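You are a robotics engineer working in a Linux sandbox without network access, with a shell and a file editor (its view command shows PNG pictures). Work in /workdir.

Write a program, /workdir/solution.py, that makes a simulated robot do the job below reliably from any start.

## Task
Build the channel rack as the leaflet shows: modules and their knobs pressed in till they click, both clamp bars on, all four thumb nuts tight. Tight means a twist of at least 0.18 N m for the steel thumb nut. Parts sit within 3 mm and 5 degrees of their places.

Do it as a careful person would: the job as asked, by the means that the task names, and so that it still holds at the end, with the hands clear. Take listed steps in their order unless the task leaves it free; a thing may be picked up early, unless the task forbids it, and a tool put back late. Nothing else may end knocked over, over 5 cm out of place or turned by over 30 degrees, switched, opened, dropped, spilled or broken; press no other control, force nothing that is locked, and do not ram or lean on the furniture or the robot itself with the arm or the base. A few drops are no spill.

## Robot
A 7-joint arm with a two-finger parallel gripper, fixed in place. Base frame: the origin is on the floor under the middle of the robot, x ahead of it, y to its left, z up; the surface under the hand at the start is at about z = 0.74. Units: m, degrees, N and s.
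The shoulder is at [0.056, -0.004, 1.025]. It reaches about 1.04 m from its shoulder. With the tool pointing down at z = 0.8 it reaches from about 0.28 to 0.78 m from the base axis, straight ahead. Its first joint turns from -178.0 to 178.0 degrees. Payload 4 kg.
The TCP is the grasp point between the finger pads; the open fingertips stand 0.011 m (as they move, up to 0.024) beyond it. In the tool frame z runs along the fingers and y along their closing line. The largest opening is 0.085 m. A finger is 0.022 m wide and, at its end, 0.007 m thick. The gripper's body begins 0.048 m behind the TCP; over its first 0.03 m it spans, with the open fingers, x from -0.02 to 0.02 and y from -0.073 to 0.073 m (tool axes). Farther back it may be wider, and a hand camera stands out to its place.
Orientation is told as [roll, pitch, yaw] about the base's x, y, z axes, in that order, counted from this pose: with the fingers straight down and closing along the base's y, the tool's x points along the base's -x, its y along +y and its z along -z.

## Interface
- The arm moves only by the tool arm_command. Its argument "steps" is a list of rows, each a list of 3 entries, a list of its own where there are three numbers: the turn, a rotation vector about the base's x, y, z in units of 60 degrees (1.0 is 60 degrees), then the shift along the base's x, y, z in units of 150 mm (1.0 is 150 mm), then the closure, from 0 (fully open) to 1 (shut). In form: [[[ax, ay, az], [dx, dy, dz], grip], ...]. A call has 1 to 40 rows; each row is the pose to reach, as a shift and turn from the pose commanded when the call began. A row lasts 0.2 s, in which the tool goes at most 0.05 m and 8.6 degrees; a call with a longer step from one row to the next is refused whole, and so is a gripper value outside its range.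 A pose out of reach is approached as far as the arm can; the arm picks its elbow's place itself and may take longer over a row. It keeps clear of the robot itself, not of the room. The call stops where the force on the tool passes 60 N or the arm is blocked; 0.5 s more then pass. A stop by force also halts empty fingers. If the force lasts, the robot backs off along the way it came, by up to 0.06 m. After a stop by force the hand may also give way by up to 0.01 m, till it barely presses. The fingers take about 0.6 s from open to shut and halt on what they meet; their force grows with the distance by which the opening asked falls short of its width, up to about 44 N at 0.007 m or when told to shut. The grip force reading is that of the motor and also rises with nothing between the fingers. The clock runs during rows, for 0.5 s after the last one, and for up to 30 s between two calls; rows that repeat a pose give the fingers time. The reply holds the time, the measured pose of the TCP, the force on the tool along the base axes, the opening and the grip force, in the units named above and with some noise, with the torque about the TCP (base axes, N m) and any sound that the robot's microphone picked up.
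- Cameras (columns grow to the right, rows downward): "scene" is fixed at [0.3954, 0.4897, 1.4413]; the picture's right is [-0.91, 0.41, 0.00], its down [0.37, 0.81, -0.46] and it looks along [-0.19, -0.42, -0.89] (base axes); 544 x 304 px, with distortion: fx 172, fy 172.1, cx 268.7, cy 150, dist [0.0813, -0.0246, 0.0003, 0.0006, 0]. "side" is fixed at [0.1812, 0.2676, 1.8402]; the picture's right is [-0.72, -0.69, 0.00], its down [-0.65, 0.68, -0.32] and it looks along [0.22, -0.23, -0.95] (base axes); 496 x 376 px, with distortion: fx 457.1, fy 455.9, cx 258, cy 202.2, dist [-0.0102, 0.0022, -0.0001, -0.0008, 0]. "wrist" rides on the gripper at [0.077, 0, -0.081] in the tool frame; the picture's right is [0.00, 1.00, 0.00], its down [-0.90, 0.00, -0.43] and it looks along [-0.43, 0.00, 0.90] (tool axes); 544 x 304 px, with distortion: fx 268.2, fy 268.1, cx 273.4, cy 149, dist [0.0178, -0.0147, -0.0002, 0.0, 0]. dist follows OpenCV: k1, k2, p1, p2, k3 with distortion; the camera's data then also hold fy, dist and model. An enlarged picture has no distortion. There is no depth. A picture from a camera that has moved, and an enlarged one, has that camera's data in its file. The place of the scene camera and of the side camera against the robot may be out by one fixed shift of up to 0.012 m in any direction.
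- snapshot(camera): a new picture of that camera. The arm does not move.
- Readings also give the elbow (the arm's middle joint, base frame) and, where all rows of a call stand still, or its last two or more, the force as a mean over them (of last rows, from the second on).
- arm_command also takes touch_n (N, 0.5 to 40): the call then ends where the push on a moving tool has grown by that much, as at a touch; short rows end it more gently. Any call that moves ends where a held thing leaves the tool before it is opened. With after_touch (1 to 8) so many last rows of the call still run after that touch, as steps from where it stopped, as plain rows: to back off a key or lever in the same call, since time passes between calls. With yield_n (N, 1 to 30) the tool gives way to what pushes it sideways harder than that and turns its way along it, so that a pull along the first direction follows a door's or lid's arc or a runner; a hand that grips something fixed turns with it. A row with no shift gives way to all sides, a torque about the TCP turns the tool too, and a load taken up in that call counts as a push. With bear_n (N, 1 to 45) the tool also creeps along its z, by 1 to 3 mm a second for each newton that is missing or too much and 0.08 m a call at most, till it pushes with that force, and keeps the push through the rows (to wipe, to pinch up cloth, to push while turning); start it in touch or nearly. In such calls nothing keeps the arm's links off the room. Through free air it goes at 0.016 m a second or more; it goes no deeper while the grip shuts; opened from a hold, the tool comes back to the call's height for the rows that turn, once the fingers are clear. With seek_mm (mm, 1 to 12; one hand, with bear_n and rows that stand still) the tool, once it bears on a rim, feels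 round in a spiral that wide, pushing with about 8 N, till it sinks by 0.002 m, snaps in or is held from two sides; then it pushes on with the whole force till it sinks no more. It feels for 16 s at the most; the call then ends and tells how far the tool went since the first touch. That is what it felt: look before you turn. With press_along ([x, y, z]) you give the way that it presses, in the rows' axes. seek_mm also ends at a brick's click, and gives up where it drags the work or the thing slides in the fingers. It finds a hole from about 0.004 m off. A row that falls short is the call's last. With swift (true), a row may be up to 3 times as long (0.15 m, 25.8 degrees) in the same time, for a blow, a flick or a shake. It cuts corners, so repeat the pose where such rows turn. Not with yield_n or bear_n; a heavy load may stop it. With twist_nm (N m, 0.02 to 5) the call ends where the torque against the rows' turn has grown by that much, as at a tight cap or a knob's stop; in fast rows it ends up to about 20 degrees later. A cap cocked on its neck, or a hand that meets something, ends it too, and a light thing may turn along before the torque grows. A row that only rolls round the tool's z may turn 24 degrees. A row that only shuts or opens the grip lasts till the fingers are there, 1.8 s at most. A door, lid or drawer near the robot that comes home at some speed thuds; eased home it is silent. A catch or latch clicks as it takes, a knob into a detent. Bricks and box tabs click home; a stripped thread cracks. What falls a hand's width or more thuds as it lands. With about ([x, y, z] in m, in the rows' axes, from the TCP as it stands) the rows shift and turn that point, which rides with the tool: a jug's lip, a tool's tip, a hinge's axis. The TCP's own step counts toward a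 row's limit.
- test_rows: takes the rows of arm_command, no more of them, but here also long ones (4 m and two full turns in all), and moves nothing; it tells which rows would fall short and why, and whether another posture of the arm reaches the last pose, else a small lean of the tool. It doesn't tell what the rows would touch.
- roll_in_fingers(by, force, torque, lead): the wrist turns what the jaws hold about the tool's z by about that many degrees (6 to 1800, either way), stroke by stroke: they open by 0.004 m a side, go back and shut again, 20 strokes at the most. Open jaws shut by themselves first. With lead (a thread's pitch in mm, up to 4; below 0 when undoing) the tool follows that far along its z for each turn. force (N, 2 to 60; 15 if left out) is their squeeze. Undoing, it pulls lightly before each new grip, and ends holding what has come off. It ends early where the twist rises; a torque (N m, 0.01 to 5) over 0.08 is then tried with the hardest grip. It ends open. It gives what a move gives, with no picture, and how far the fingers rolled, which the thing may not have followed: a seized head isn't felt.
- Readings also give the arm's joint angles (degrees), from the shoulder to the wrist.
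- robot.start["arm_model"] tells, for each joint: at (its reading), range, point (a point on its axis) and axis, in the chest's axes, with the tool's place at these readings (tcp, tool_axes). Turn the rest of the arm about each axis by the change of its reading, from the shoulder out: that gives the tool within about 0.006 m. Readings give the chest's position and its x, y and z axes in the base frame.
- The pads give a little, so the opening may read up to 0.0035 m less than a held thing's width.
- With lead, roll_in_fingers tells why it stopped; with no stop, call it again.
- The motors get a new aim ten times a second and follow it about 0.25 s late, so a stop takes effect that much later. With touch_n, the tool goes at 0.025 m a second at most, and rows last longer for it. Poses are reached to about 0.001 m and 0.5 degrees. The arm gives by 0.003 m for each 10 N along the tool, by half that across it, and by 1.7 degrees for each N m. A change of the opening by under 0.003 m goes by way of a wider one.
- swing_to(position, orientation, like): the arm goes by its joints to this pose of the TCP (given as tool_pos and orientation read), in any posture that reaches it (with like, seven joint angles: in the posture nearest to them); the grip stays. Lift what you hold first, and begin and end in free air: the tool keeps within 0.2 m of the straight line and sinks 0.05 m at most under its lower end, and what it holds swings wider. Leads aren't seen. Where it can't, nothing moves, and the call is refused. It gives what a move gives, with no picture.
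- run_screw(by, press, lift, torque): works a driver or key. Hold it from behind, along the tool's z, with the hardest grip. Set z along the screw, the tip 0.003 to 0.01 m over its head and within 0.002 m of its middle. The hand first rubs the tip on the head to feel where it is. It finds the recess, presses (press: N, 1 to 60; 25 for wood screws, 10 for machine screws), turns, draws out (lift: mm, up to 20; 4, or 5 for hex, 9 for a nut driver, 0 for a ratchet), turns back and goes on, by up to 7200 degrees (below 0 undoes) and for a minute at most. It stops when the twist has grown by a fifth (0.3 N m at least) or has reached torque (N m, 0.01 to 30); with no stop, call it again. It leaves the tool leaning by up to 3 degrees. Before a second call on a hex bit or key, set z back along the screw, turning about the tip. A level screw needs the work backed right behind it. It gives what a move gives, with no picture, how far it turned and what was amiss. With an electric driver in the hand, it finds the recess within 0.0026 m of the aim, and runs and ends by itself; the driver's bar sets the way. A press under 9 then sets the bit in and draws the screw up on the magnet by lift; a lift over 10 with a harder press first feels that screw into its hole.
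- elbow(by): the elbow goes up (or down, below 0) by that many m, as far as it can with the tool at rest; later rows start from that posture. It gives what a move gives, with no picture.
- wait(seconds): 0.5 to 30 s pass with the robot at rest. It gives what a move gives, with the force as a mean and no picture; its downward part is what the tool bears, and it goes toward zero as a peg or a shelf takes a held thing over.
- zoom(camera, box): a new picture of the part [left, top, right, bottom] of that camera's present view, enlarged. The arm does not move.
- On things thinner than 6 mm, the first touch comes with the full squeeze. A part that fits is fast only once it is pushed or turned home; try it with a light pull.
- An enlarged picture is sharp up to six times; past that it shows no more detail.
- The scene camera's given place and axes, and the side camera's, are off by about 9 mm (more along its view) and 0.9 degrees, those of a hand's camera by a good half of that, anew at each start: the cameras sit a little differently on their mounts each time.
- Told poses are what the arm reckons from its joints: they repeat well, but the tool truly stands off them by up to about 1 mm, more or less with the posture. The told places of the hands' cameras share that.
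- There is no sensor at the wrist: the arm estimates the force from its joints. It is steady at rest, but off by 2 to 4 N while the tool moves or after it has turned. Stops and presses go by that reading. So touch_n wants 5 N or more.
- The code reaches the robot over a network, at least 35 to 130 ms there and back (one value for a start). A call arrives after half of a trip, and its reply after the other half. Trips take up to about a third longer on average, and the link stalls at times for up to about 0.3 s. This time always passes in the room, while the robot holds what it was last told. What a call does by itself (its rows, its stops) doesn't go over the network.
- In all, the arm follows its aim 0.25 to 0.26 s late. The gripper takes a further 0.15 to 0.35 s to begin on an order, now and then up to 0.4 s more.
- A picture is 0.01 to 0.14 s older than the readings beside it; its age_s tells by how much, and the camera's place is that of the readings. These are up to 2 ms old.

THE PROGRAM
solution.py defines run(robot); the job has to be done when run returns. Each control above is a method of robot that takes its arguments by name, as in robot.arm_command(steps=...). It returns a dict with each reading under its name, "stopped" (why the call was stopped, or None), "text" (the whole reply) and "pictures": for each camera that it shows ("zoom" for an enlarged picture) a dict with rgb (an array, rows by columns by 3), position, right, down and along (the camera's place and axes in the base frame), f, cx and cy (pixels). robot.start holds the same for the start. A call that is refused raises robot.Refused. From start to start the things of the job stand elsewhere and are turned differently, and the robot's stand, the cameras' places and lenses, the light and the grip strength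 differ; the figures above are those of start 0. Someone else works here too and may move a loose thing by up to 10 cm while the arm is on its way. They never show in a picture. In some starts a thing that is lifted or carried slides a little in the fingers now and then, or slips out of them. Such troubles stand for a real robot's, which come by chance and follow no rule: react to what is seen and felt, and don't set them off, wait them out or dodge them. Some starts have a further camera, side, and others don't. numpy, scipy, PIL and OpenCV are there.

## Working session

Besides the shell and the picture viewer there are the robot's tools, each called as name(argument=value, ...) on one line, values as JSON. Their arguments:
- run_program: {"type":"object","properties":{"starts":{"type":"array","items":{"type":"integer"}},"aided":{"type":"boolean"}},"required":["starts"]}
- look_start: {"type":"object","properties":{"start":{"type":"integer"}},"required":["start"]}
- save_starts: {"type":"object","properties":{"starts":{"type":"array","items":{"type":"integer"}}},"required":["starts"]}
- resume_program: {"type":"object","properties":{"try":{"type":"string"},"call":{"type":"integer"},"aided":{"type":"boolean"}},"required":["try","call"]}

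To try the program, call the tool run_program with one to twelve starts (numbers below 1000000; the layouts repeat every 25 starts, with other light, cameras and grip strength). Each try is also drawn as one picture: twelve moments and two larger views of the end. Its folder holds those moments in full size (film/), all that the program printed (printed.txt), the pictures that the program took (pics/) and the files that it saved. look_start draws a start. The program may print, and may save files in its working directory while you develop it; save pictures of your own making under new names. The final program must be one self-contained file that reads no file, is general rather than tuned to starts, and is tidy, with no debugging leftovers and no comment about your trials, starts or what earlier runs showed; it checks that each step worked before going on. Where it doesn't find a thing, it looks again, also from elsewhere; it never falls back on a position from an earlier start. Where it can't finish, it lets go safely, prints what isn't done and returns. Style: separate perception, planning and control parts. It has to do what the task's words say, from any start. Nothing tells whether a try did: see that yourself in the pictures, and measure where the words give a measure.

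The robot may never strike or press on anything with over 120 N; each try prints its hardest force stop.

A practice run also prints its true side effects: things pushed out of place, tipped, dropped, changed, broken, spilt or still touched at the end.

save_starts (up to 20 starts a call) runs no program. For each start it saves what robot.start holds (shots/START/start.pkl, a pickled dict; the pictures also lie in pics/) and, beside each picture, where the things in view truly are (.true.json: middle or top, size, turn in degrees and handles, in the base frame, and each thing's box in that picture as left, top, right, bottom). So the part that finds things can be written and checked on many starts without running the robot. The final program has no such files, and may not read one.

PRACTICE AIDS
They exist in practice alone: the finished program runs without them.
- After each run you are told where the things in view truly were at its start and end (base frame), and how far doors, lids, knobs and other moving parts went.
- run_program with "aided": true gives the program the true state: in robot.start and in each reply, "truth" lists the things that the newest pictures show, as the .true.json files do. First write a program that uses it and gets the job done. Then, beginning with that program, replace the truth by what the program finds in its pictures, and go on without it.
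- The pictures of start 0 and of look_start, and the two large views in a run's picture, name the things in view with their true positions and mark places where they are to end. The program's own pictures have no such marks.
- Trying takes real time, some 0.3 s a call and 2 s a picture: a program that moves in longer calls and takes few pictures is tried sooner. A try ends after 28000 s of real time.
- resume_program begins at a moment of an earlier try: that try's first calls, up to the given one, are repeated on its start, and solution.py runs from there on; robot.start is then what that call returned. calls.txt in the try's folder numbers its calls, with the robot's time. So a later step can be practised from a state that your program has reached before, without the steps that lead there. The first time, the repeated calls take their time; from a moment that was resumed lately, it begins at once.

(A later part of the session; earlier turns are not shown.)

run_program(starts=[137,138,139,140,141,142,143,144,145,146,147,148])

```text
start 137: the program ran to its end; ended at 1355 s after 740 calls; force stops 0; side effects: none; picture: runs/043_start137/film.png
truly, at the start (base frame, m): rack case middle [0.328, -0.421, 0.785], turned -135.0 degrees; clamp bar middle [0.22, -0.301, 0.761], turned -135.0 degrees; clamp bar middle [0.255, -0.337, 0.761], turned -135.0 degrees; white power module middle [0.198, -0.636, 0.781], turned -135.0 degrees; red preamp module middle [0.449, -0.156, 0.781], turned -135.0 degrees; yellow gate module middle [0.615, -0.219, 0.781], turned -135.0 degrees; blue equaliser module middle [0.541, -0.036, 0.781], turned 22.0 degrees; orange compressor module middle [0.564, -0.271, 0.781], turned -135.0 degrees; purple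 delay module middle [0.747, -0.083, 0.777], turned 93.0 degrees; green output module middle [0.501, -0.105, 0.781], turned -135.0 degrees; red knob middle [0.035, -0.668, 0.753], turned -14.0 degrees; yellow knob middle [0.101, -0.654, 0.753], turned 51.0 degrees; blue knob middle [0.079, -0.807, 0.749], turned -91.0 degrees; orange knob middle [-0.035, -0.731, 0.749], turned -34.0 degrees; purple knob middle [0.159, -0.771, 0.753], turned 133.0 degrees; green knob middle [0.181, -0.716, 0.753], turned -107.0 degrees
truly, at the end (base frame, m): rack case middle [0.327, -0.42, 0.785], turned -135.0 degrees; clamp bar middle [0.286, -0.378, 0.812], turned -135.0 degrees; clamp bar middle [0.371, -0.462, 0.812], turned -135.0 degrees; white power module middle [0.417, -0.331, 0.792], turned -135.0 degrees; red preamp module middle [0.387, -0.361, 0.792], turned -135.0 degrees; yellow gate module middle [0.357, -0.391, 0.792], turned -135.0 degrees; blue equaliser module middle [0.327, -0.42, 0.792], turned -135.0 degrees; orange compressor module middle [0.298, -0.45, 0.792], turned -135.0 degrees; purple delay module middle [0.268, -0.48, 0.792], turned -135.0 degrees; green output module middle [0.238, -0.509, 0.792], turned -135.0 degrees; red knob middle [0.4, -0.374, 0.818], turned 31.0 degrees; yellow knob middle [0.37, -0.403, 0.818], turned 93.0 degrees; blue knob middle [0.34, -0.433, 0.818], turned -7.0 degrees; orange knob middle [0.31, -0.463, 0.818], turned 19.0 degrees; purple knob middle [0.281, -0.492, 0.818], turned 130.0 degrees; green knob middle [0.251, -0.522, 0.818], turned -71.0 degrees
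The rack is built.

start 138: the program ran to its end; ended at 1374 s after 720 calls; force stops 0; side effects: none; picture: runs/043_start138/film.png
truly, at the start (base frame, m): rack case middle [0.364, -0.348, 0.785], turned -135.0 degrees; clamp bar middle [0.227, -0.234, 0.761], turned -134.0 degrees; clamp bar middle [0.263, -0.269, 0.761], turned -134.0 degrees; white power module middle [0.198, -0.566, 0.781], turned -135.0 degrees; red preamp module middle [0.492, -0.095, 0.781], turned 126.0 degrees; yellow gate module middle [0.617, -0.157, 0.781], turned -135.0 degrees; blue equaliser module middle [0.554, 0.009, 0.781], turned -135.0 degrees; orange compressor module middle [0.566, -0.208, 0.781], turned -135.0 degrees; purple delay module middle [0.669, -0.105, 0.781], turned -135.0 degrees; green output module middle [0.64, 0.084, 0.777], turned -147.0 degrees; red knob middle [-0.074, -0.45, 0.749], turned -44.0 degrees; yellow knob middle [0.119, -0.489, 0.753], turned 52.0 degrees; blue knob middle [-0.017, -0.671, 0.749], turned 53.0 degrees; orange knob middle [-0.009, -0.393, 0.749], turned -164.0 degrees; purple knob middle [0.195, -0.19, 0.749], turned 166.0 degrees; green knob middle [0.032, -0.726, 0.749], turned -32.0 degrees
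truly, at the end (base frame, m): rack case middle [0.364, -0.347, 0.785], turned -135.0 degrees; clamp bar middle [0.322, -0.304, 0.812], turned -135.0 degrees; clamp bar middle [0.407, -0.39, 0.812], turned -135.0 degrees; white power module middle [0.453, -0.258, 0.792], turned -135.0 degrees; red preamp module middle [0.423, -0.288, 0.792], turned -135.0 degrees; yellow gate module middle [0.394, -0.318, 0.792], turned -135.0 degrees; blue equaliser module middle [0.364, -0.347, 0.792], turned -135.0 degrees; orange compressor module middle [0.334, -0.377, 0.792], turned -135.0 degrees; purple delay module middle [0.305, -0.407, 0.792], turned -135.0 degrees; green output module middle [0.275, -0.436, 0.792], turned -135.0 degrees; red knob middle [0.436, -0.301, 0.818], turned -32.0 degrees; yellow knob middle [0.406, -0.33, 0.818], turned 90.0 degrees; blue knob middle [0.377, -0.36, 0.818], turned 105.0 degrees; orange knob middle [0.347, -0.39, 0.818], turned -158.0 degrees; purple knob middle [0.317, -0.419, 0.818], turned 176.0 degrees; green knob middle [0.288, -0.449, 0.818], turned 16.0 degrees
front left nut: the fingers missed it
The rack is built.

start 139: the program ran to its end; ended at 1459 s after 750 calls; force stops 0; side effects: none; picture: runs/043_start139/film.png
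truly, at the start (base frame, m): rack case middle [0.626, -0.111, 0.785], turned -92.0 degrees; clamp bar middle [0.424, -0.098, 0.761], turned -94.0 degrees; clamp bar middle [0.474, -0.102, 0.761], turned -94.0 degrees; white power module middle [0.659, -0.336, 0.781], turned 86.0 degrees; red preamp module middle [0.476, 0.157, 0.781], turned -89.0 degrees; yellow gate module middle [0.651, 0.241, 0.781], turned -88.0 degrees; blue equaliser module middle [0.609, 0.437, 0.777], turned -14.0 degrees; orange compressor module middle [0.638, 0.159, 0.781], turned -89.0 degrees; purple delay module middle [0.637, 0.305, 0.781], turned -89.0 degrees; green output module middle [0.459, 0.269, 0.781], turned 77.0 degrees; red knob middle [0.773, -0.429, 0.749], turned -131.0 degrees; yellow knob middle [0.353, -0.356, 0.749], turned 63.0 degrees; blue knob middle [0.68, -0.602, 0.749], turned 103.0 degrees; orange knob middle [0.546, -0.401, 0.753], turned -168.0 degrees; purple knob middle [0.424, -0.628, 0.749], turned 82.0 degrees; green knob middle [0.66, -0.411, 0.753], turned -122.0 degrees
truly, at the end (base frame, m): rack case middle [0.626, -0.111, 0.785], turned -92.0 degrees; clamp bar middle [0.566, -0.109, 0.812], turned -92.0 degrees; clamp bar middle [0.686, -0.113, 0.812], turned -92.0 degrees; white power module middle [0.63, 0.015, 0.792], turned -92.0 degrees; red preamp module middle [0.629, -0.027, 0.792], turned -92.0 degrees; yellow gate module middle [0.627, -0.069, 0.792], turned -92.0 degrees; blue equaliser module middle [0.626, -0.111, 0.792], turned -92.0 degrees; orange compressor module middle [0.624, -0.153, 0.792], turned -92.0 degrees; purple delay module middle [0.623, -0.195, 0.792], turned -92.0 degrees; green output module middle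 [0.621, -0.237, 0.792], turned -92.0 degrees; red knob middle [0.647, -0.028, 0.818], turned -141.0 degrees; yellow knob middle [0.645, -0.07, 0.818], turned 111.0 degrees; blue knob middle [0.644, -0.112, 0.818], turned 165.0 degrees; orange knob middle [0.642, -0.154, 0.818], turned -130.0 degrees; purple knob middle [0.641, -0.196, 0.818], turned 174.0 degrees; green knob middle [0.639, -0.238, 0.818], turned -90.0 degrees
purple knob: the fingers missed it
The rack is built.

start 140: the program ran to its end; ended at 1736 s after 1053 calls; force stops 0; side effects: none; picture: runs/043_start140/film.png
truly, at the start (base frame, m): rack case middle [0.338, -0.428, 0.785], turned -135.0 degrees; clamp bar middle [0.238, -0.287, 0.761], turned -135.0 degrees; clamp bar middle [0.273, -0.323, 0.761], turned -135.0 degrees; white power module middle [0.198, -0.636, 0.781], turned -135.0 degrees; red preamp module middle [0.449, -0.156, 0.781], turned -135.0 degrees; yellow gate module middle [0.668, -0.002, 0.777], turned 26.0 degrees; blue equaliser module middle [0.553, -0.035, 0.781], turned 30.0 degrees; orange compressor module middle [0.568, -0.233, 0.781], turned 107.0 degrees; purple delay module middle [0.638, -0.156, 0.781], turned 48.0 degrees; green output module middle [0.501, -0.105, 0.781], turned -135.0 degrees; red knob middle [-0.075, -0.683, 0.749], turned -47.0 degrees; yellow knob middle [0.104, -0.578, 0.753], turned -136.0 degrees; blue knob middle [0.282, -0.765, 0.749], turned -46.0 degrees; orange knob middle [0.031, -0.413, 0.749], turned 34.0 degrees; purple knob middle [0.158, -0.689, 0.753], turned 25.0 degrees; green knob middle [0.334, -0.575, 0.749], turned -40.0 degrees
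truly, at the end (base frame, m): rack case middle [0.338, -0.428, 0.785], turned -135.0 degrees; clamp bar middle [0.295, -0.386, 0.812], turned -135.0 degrees; clamp bar middle [0.38, -0.47, 0.812], turned -135.0 degrees; white power module middle [0.426, -0.339, 0.792], turned -135.0 degrees; red preamp module middle [0.397, -0.368, 0.792], turned -135.0 degrees; yellow gate module middle [0.367, -0.398, 0.792], turned -135.0 degrees; blue equaliser module middle [0.338, -0.428, 0.792], turned -135.0 degrees; orange compressor module middle [0.308, -0.458, 0.792], turned -135.0 degrees; purple delay module middle [0.279, -0.488, 0.792], turned -135.0 degrees; green output module middle [0.249, -0.518, 0.792], turned -135.0 degrees; red knob middle [0.409, -0.381, 0.818], turned 11.0 degrees; yellow knob middle [0.38, -0.411, 0.818], turned -96.0 degrees; blue knob middle [0.35, -0.441, 0.818], turned -17.0 degrees; orange knob middle [0.321, -0.471, 0.818], turned 64.0 degrees; purple knob middle [0.291, -0.5, 0.818], turned 63.0 degrees; green knob middle [0.262, -0.53, 0.818], turned -40.0 degrees
The rack is built.

start 141: the program ran to its end; ended at 1471 s after 810 calls; force stops 0; side effects: none; picture: runs/043_start141/film.png
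truly, at the start (base frame, m): rack case middle [0.536, -0.096, 0.785], turned -89.0 degrees; clamp bar middle [0.334, -0.105, 0.761], turned -91.0 degrees; clamp bar middle [0.384, -0.106, 0.761], turned -91.0 degrees; white power module middle [0.513, -0.372, 0.781], turned 93.0 degrees; red preamp module middle [0.378, 0.157, 0.781], turned -90.0 degrees; yellow gate module middle [0.533, 0.263, 0.781], turned 94.0 degrees; blue equaliser module middle [0.378, 0.303, 0.781], turned -90.0 degrees; orange compressor module middle [0.54, 0.157, 0.781], turned -90.0 degrees; purple delay module middle [0.407, 0.444, 0.777], turned -35.0 degrees; green output module middle [0.354, 0.229, 0.781], turned -75.0 degrees; red knob middle [0.348, -0.439, 0.753], turned -115.0 degrees; yellow knob middle [0.272, -0.239, 0.749], turned -2.0 degrees; blue knob middle [0.443, -0.547, 0.753], turned 136.0 degrees; orange knob middle [0.277, -0.492, 0.749], turned 34.0 degrees; purple knob middle [0.439, -0.487, 0.753], turned -93.0 degrees; green knob middle [0.503, -0.433, 0.753], turned -175.0 degrees
truly, at the end (base frame, m): rack case middle [0.536, -0.096, 0.785], turned -89.0 degrees; clamp bar middle [0.475, -0.097, 0.812], turned -89.0 degrees; clamp bar middle [0.596, -0.094, 0.812], turned -89.0 degrees; white power module middle [0.532, 0.03, 0.792], turned -89.0 degrees; red preamp module middle [0.533, -0.012, 0.792], turned -89.0 degrees; yellow gate module middle [0.534, -0.054, 0.792], turned -89.0 degrees; blue equaliser module middle [0.536, -0.096, 0.792], turned -89.0 degrees; orange compressor module middle [0.537, -0.138, 0.792], turned -89.0 degrees; purple delay module middle [0.538, -0.18, 0.792], turned -89.0 degrees; green output module middle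 [0.539, -0.222, 0.792], turned -89.0 degrees; red knob middle [0.551, -0.011, 0.818], turned -65.0 degrees; yellow knob middle [0.552, -0.053, 0.818], turned 47.0 degrees; blue knob middle [0.554, -0.095, 0.818], turned -138.0 degrees; orange knob middle [0.555, -0.137, 0.818], turned 30.0 degrees; purple knob middle [0.556, -0.179, 0.818], turned -40.0 degrees; green knob middle [0.557, -0.221, 0.818], turned -129.0 degrees
blue module: it did not click
orange module: it did not click
green module: it did not click
red knob: the fingers missed it
The rack is built.

start 142: the program ran to its end; ended at 1266 s after 657 calls; force stops 0; side effects: none; picture: runs/043_start142/film.png
truly, at the start (base frame, m): rack case middle [0.44, -0.422, 0.785], turned -134.0 degrees; clamp bar middle [0.299, -0.302, 0.761], turned -140.0 degrees; clamp bar middle [0.331, -0.34, 0.761], turned -140.0 degrees; white power module middle [0.314, -0.673, 0.781], turned -46.0 degrees; red preamp module middle [0.52, -0.156, 0.781], turned -135.0 degrees; yellow gate module middle [0.686, -0.219, 0.781], turned -135.0 degrees; blue equaliser module middle [0.749, 0.023, 0.777], turned -117.0 degrees; orange compressor module middle [0.634, -0.271, 0.781], turned -135.0 degrees; purple delay module middle [0.737, -0.168, 0.781], turned -135.0 degrees; green output module middle [0.57, -0.06, 0.781], turned -5.0 degrees; red knob middle [0.039, -0.561, 0.753], turned 62.0 degrees; yellow knob middle [0.025, -0.611, 0.753], turned 174.0 degrees; blue knob middle [0.076, -0.497, 0.753], turned 134.0 degrees; orange knob middle [0.235, -0.81, 0.749], turned -33.0 degrees; purple knob middle [0.327, -0.592, 0.749], turned 108.0 degrees; green knob middle [0.086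, -0.771, 0.749], turned -2.0 degrees
truly, at the end (base frame, m): rack case middle [0.439, -0.422, 0.785], turned -134.0 degrees; clamp bar middle [0.396, -0.38, 0.812], turned -134.0 degrees; clamp bar middle [0.483, -0.464, 0.812], turned -134.0 degrees; white power module middle [0.528, -0.332, 0.792], turned -134.0 degrees; red preamp module middle [0.498, -0.362, 0.792], turned -134.0 degrees; yellow gate module middle [0.469, -0.392, 0.792], turned -134.0 degrees; blue equaliser module middle [0.439, -0.422, 0.792], turned -134.0 degrees; orange compressor module middle [0.41, -0.452, 0.792], turned -134.0 degrees; purple delay module middle [0.381, -0.482, 0.792], turned -135.0 degrees; green output module middle [0.351, -0.512, 0.792], turned -135.0 degrees; red knob middle [0.511, -0.374, 0.818], turned 100.0 degrees; yellow knob middle [0.482, -0.404, 0.818], turned -137.0 degrees; blue knob middle [0.452, -0.434, 0.818], turned 138.0 degrees; orange knob middle [0.423, -0.464, 0.818], turned -29.0 degrees; purple knob middle [0.394, -0.494, 0.818], turned -161.0 degrees; green knob middle [0.364, -0.524, 0.818], turned 42.0 degrees
The rack is built.

start 143: the program ran to its end; ended at 1363 s after 725 calls; force stops 0; side effects: none; picture: runs/043_start143/film.png
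truly, at the start (base frame, m): rack case middle [0.591, -0.008, 0.785], turned -88.0 degrees; clamp bar middle [0.424, 0.001, 0.761], turned -89.0 degrees; clamp bar middle [0.474, 0.002, 0.761], turned -89.0 degrees; white power module middle [0.758, -0.435, 0.777], turned 3.0 degrees; red preamp module middle [0.478, 0.257, 0.781], turned -90.0 degrees; yellow gate module middle [0.64, 0.273, 0.781], turned -2.0 degrees; blue equaliser module middle [0.478, 0.403, 0.781], turned -90.0 degrees; orange compressor module middle [0.614, 0.526, 0.777], turned 60.0 degrees; purple delay module middle [0.64, 0.403, 0.781], turned -90.0 degrees; green output module middle [0.478, 0.33, 0.781], turned -90.0 degrees; red knob middle [0.481, -0.476, 0.749], turned 27.0 degrees; yellow knob middle [0.368, -0.114, 0.749], turned 60.0 degrees; blue knob middle [0.752, -0.335, 0.749], turned 162.0 degrees; orange knob middle [0.617, -0.36, 0.753], turned 29.0 degrees; purple knob middle [0.564, -0.236, 0.753], turned -56.0 degrees; green knob middle [0.485, -0.226, 0.753], turned 42.0 degrees
truly, at the end (base frame, m): rack case middle [0.591, -0.008, 0.785], turned -88.0 degrees; clamp bar middle [0.53, -0.009, 0.812], turned -88.0 degrees; clamp bar middle [0.651, -0.005, 0.812], turned -88.0 degrees; white power module middle [0.587, 0.118, 0.792], turned -88.0 degrees; red preamp module middle [0.588, 0.076, 0.792], turned -88.0 degrees; yellow gate module middle [0.589, 0.034, 0.792], turned -88.0 degrees; blue equaliser module middle [0.591, -0.008, 0.792], turned -88.0 degrees; orange compressor module middle [0.592, -0.05, 0.792], turned -88.0 degrees; purple delay module middle [0.593, -0.092, 0.792], turned -88.0 degrees; green output module middle [0.594, -0.134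, 0.792], turned -88.0 degrees; red knob middle [0.606, 0.077, 0.818], turned 66.0 degrees; yellow knob middle [0.607, 0.035, 0.818], turned 82.0 degrees; blue knob middle [0.609, -0.007, 0.818], turned -170.0 degrees; orange knob middle [0.61, -0.049, 0.818], turned 64.0 degrees; purple knob middle [0.611, -0.091, 0.818], turned 30.0 degrees; green knob middle [0.612, -0.133, 0.818], turned 132.0 degrees
The rack is built.

start 144: the program ran to its end; ended at 504 s after 335 calls; force stops 0; side effects: none; picture: runs/043_start144/film.png
truly, at the start (base frame, m): rack case middle [0.44, 0.214, 0.785], turned -87.0 degrees; clamp bar middle [0.269, 0.2, 0.761], turned -90.0 degrees; clamp bar middle [0.319, 0.2, 0.761], turned -90.0 degrees; white power module middle [0.616, -0.098, 0.779], turned 61.0 degrees; red preamp module middle [0.328, 0.457, 0.781], turned -90.0 degrees; yellow gate module middle [0.441, 0.723, 0.777], turned 125.0 degrees; blue equaliser module middle [0.291, 0.693, 0.777], turned 92.0 degrees; orange compressor module middle [0.469, 0.506, 0.781], turned 143.0 degrees; purple delay module middle [0.49, 0.603, 0.781], turned -90.0 degrees; green output module middle [0.328, 0.53, 0.781], turned -90.0 degrees; red knob middle [0.407, -0.297, 0.749], turned 26.0 degrees; yellow knob middle [0.355, -0.295, 0.749], turned 29.0 degrees; blue knob middle [0.455, -0.031, 0.753], turned -123.0 degrees; orange knob middle [0.513, -0.227, 0.753], turned -45.0 degrees; purple knob middle [0.406, -0.124, 0.753], turned -177.0 degrees; green knob middle [0.357, -0.132, 0.753], turned 82.0 degrees
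truly, at the end (base frame, m): rack case middle [0.44, 0.214, 0.785], turned -87.0 degrees; clamp bar middle [0.269, 0.2, 0.761], turned -90.0 degrees; clamp bar middle [0.319, 0.2, 0.761], turned -90.0 degrees; white power module middle [0.434, 0.34, 0.792], turned -87.0 degrees; red preamp module middle [0.436, 0.298, 0.792], turned -87.0 degrees; yellow gate module middle [0.52, 0.771, 0.777], turned 125.0 degrees; blue equaliser module middle [0.291, 0.693, 0.777], turned 92.0 degrees; orange compressor module middle [0.469, 0.506, 0.781], turned 143.0 degrees; purple delay module middle [0.49, 0.603, 0.781], turned -90.0 degrees; green output module middle [0.328, 0.53, 0.781], turned -90.0 degrees; red knob middle [0.407, -0.297, 0.749], turned 26.0 degrees; yellow knob middle [0.355, -0.295, 0.749], turned 29.0 degrees; blue knob middle [0.455, -0.031, 0.753], turned -123.0 degrees; orange knob middle [0.513, -0.227, 0.753], turned -45.0 degrees; purple knob middle [0.406, -0.124, 0.753], turned -177.0 degrees; green knob middle [0.357, -0.132, 0.753], turned 82.0 degrees
white module: the arm stopped on its way
yellow module: the fingers missed it
yellow module: there was no way to grasp it as it lay
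yellow module: there was no way to grasp it as it lay
yellow module: there was no way to grasp it as it lay
yellow module: there was no way to grasp it as it lay
yellow module: there was no way to grasp it as it lay
yellow module: there was no way to grasp it as it lay
yellow module: there was no way to grasp it as it lay
yellow module: there was no way to grasp it as it lay
yellow module: there was no way to grasp it as it lay
yellow module: there was no way to grasp it as it lay
yellow module: there was no way to grasp it as it lay
yellow module: there was no way to grasp it as it lay
yellow module: there was no way to grasp it as it lay
Stopped: 14 attempts failed.
Not done: yellow module, blue module, orange module, purple module, green module, red knob, yellow knob, blue knob, orange knob, purple knob, green knob, back bar, front bar, back left nut, front right nut, back right nut, front left nut.

start 145: the program ran to its end; ended at 1381 s after 738 calls; force stops 0; side effects: none; picture: runs/043_start145/film.png
truly, at the start (base frame, m): rack case middle [0.647, -0.113, 0.785], turned -96.0 degrees; clamp bar middle [0.419, -0.1, 0.761], turned -90.0 degrees; clamp bar middle [0.469, -0.1, 0.761], turned -90.0 degrees; white power module middle [0.64, -0.36, 0.781], turned -90.0 degrees; red preamp module middle [0.473, 0.148, 0.781], turned -91.0 degrees; yellow gate module middle [0.635, 0.219, 0.781], turned -91.0 degrees; blue equaliser module middle [0.456, 0.39, 0.777], turned 80.0 degrees; orange compressor module middle [0.634, 0.147, 0.781], turned -91.0 degrees; purple delay module middle [0.636, 0.292, 0.781], turned -91.0 degrees; green output module middle [0.459, 0.268, 0.781], turned -63.0 degrees; red knob middle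 [0.363, -0.49, 0.749], turned 168.0 degrees; yellow knob middle [0.525, -0.126, 0.749], turned -123.0 degrees; blue knob middle [0.416, -0.595, 0.749], turned -132.0 degrees; orange knob middle [0.703, -0.494, 0.753], turned -144.0 degrees; purple knob middle [0.578, -0.531, 0.753], turned -156.0 degrees; green knob middle [0.583, -0.412, 0.753], turned -4.0 degrees
truly, at the end (base frame, m): rack case middle [0.647, -0.113, 0.785], turned -96.0 degrees; clamp bar middle [0.587, -0.107, 0.812], turned -96.0 degrees; clamp bar middle [0.707, -0.12, 0.812], turned -96.0 degrees; white power module middle [0.66, 0.013, 0.792], turned -96.0 degrees; red preamp module middle [0.656, -0.029, 0.792], turned -96.0 degrees; yellow gate module middle [0.651, -0.071, 0.792], turned -96.0 degrees; blue equaliser module middle [0.647, -0.113, 0.792], turned -96.0 degrees; orange compressor module middle [0.642, -0.154, 0.792], turned -96.0 degrees; purple delay module middle [0.638, -0.196, 0.792], turned -96.0 degrees; green output module middle [0.634, -0.238, 0.792], turned -96.0 degrees; red knob middle [0.673, -0.031, 0.818], turned -169.0 degrees; yellow knob middle [0.669, -0.073, 0.818], turned 37.0 degrees; blue knob middle [0.665, -0.115, 0.818], turned -79.0 degrees; orange knob middle [0.66, -0.156, 0.818], turned -131.0 degrees; purple knob middle [0.656, -0.198, 0.818], turned -76.0 degrees; green knob middle [0.651, -0.24, 0.818], turned 28.0 degrees
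orange module: it did not click
The rack is built.

start 146: the simulator could not run this start; take another

start 147: the program ran to its end; ended at 1542 s after 823 calls; force stops 0; side effects: none; picture: runs/043_start147/film.png
truly, at the start (base frame, m): rack case middle [0.394, -0.395, 0.785], turned -138.0 degrees; clamp bar middle [0.261, -0.261, 0.761], turned -135.0 degrees; clamp bar middle [0.296, -0.296, 0.761], turned -135.0 degrees; white power module middle [0.251, -0.652, 0.781], turned 145.0 degrees; red preamp module middle [0.474, -0.12, 0.781], turned -137.0 degrees; yellow gate module middle [0.785, -0.023, 0.777], turned -102.0 degrees; blue equaliser module middle [0.589, -0.029, 0.781], turned -136.0 degrees; orange compressor module middle [0.638, -0.252, 0.782], turned -158.0 degrees; purple delay module middle [0.692, -0.139, 0.781], turned -137.0 degrees; green output module middle [0.528, -0.07, 0.781], turned -137.0 degrees; red knob middle [0.008, -0.691, 0.749], turned -124.0 degrees; yellow knob middle [0.06, -0.757, 0.749], turned -7.0 degrees; blue knob middle [0.15, -0.3, 0.749], turned 39.0 degrees; orange knob middle [0.163, -0.631, 0.753], turned 21.0 degrees; purple knob middle [0.161, -0.552, 0.753], turned -103.0 degrees; green knob middle [0.044, -0.425, 0.749], turned 157.0 degrees
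truly, at the end (base frame, m): rack case middle [0.394, -0.394, 0.785], turned -138.0 degrees; clamp bar middle [0.355, -0.35, 0.812], turned -138.0 degrees; clamp bar middle [0.434, -0.44, 0.812], turned -138.0 degrees; white power module middle [0.488, -0.31, 0.792], turned -138.0 degrees; red preamp module middle [0.457, -0.338, 0.792], turned -138.0 degrees; yellow gate module middle [0.425, -0.366, 0.792], turned -138.0 degrees; blue equaliser module middle [0.394, -0.394, 0.792], turned -138.0 degrees; orange compressor module middle [0.363, -0.422, 0.792], turned -138.0 degrees; purple delay module middle [0.332, -0.45, 0.792], turned -138.0 degrees; green output module middle [0.301, -0.479, 0.792], turned -138.0 degrees; red knob middle [0.469, -0.352, 0.818], turned -77.0 degrees; yellow knob middle [0.437, -0.38, 0.818], turned 34.0 degrees; blue knob middle [0.406, -0.408, 0.818], turned 61.0 degrees; orange knob middle [0.375, -0.436, 0.818], turned 54.0 degrees; purple knob middle [0.344, -0.464, 0.818], turned -71.0 degrees; green knob middle [0.313, -0.492, 0.818], turned 151.0 degrees
blue module: it did not click
blue knob: the fingers missed it
back right nut: the arm stopped on its way
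The rack is built.

start 148: the program ran to its end; ended at 1328 s after 702 calls; force stops 0; side effects: none; picture: runs/043_start148/film.png
truly, at the start (base frame, m): rack case middle [0.641, -0.082, 0.785], turned -90.0 degrees; clamp bar middle [0.469, -0.1, 0.761], turned -90.0 degrees; clamp bar middle [0.519, -0.1, 0.761], turned -90.0 degrees; white power module middle [0.768, -0.193, 0.777], turned 3.0 degrees; red preamp module middle [0.528, 0.157, 0.781], turned -90.0 degrees; yellow gate module middle [0.503, 0.448, 0.777], turned 84.0 degrees; blue equaliser module middle [0.512, 0.313, 0.781], turned 104.0 degrees; orange compressor module middle [0.727, 0.159, 0.781], turned -99.0 degrees; purple delay module middle [0.69, 0.303, 0.781], turned -90.0 degrees; green output module middle [0.528, 0.23, 0.781], turned -90.0 degrees; red knob middle [0.424, -0.524, 0.749], turned 139.0 degrees; yellow knob middle [0.7, -0.528, 0.753], turned -158.0 degrees; blue knob middle [0.608, -0.43, 0.753], turned -59.0 degrees; orange knob middle [0.73, -0.589, 0.749], turned 58.0 degrees; purple knob middle [0.561, -0.428, 0.753], turned -28.0 degrees; green knob middle [0.856, -0.369, 0.749], turned 98.0 degrees
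truly, at the end (base frame, m): rack case middle [0.641, -0.081, 0.785], turned -90.0 degrees; clamp bar middle [0.582, -0.08, 0.812], turned -90.0 degrees; clamp bar middle [0.702, -0.081, 0.812], turned -90.0 degrees; white power module middle [0.642, 0.045, 0.792], turned -90.0 degrees; red preamp module middle [0.642, 0.003, 0.792], turned -90.0 degrees; yellow gate module middle [0.641, -0.039, 0.792], turned -90.0 degrees; blue equaliser module middle [0.641, -0.081, 0.792], turned -90.0 degrees; orange compressor module middle [0.641, -0.123, 0.792], turned -90.0 degrees; purple delay module middle [0.641, -0.165, 0.792], turned -90.0 degrees; green output module middle [0.641, -0.207, 0.792], turned -90.0 degrees; red knob middle [0.66, 0.002, 0.818], turned 144.0 degrees; yellow knob middle [0.659, -0.04, 0.818], turned -58.0 degrees; blue knob middle [0.659, -0.082, 0.818], turned -22.0 degrees; orange knob middle [0.659, -0.124, 0.818], turned 119.0 degrees; purple knob middle [0.659, -0.166, 0.818], turned 13.0 degrees; green knob middle [0.659, -0.208, 0.818], turned 122.0 degrees
purple module: it did not click
green module: it did not click
The rack is built.
```

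```bash
cd /workdir; ls runs/043_start144 | head; tail -5 runs/043_start144/calls.txt | cut -c1-300
```

```text
calls.txt
film
film.png
pics
printed.txt
solution.py
331 496.1 s arm_command
332 496.1 s zoom
333 497.2 s arm_command
334 498.5 s arm_command
335 503.9 s arm_command
```

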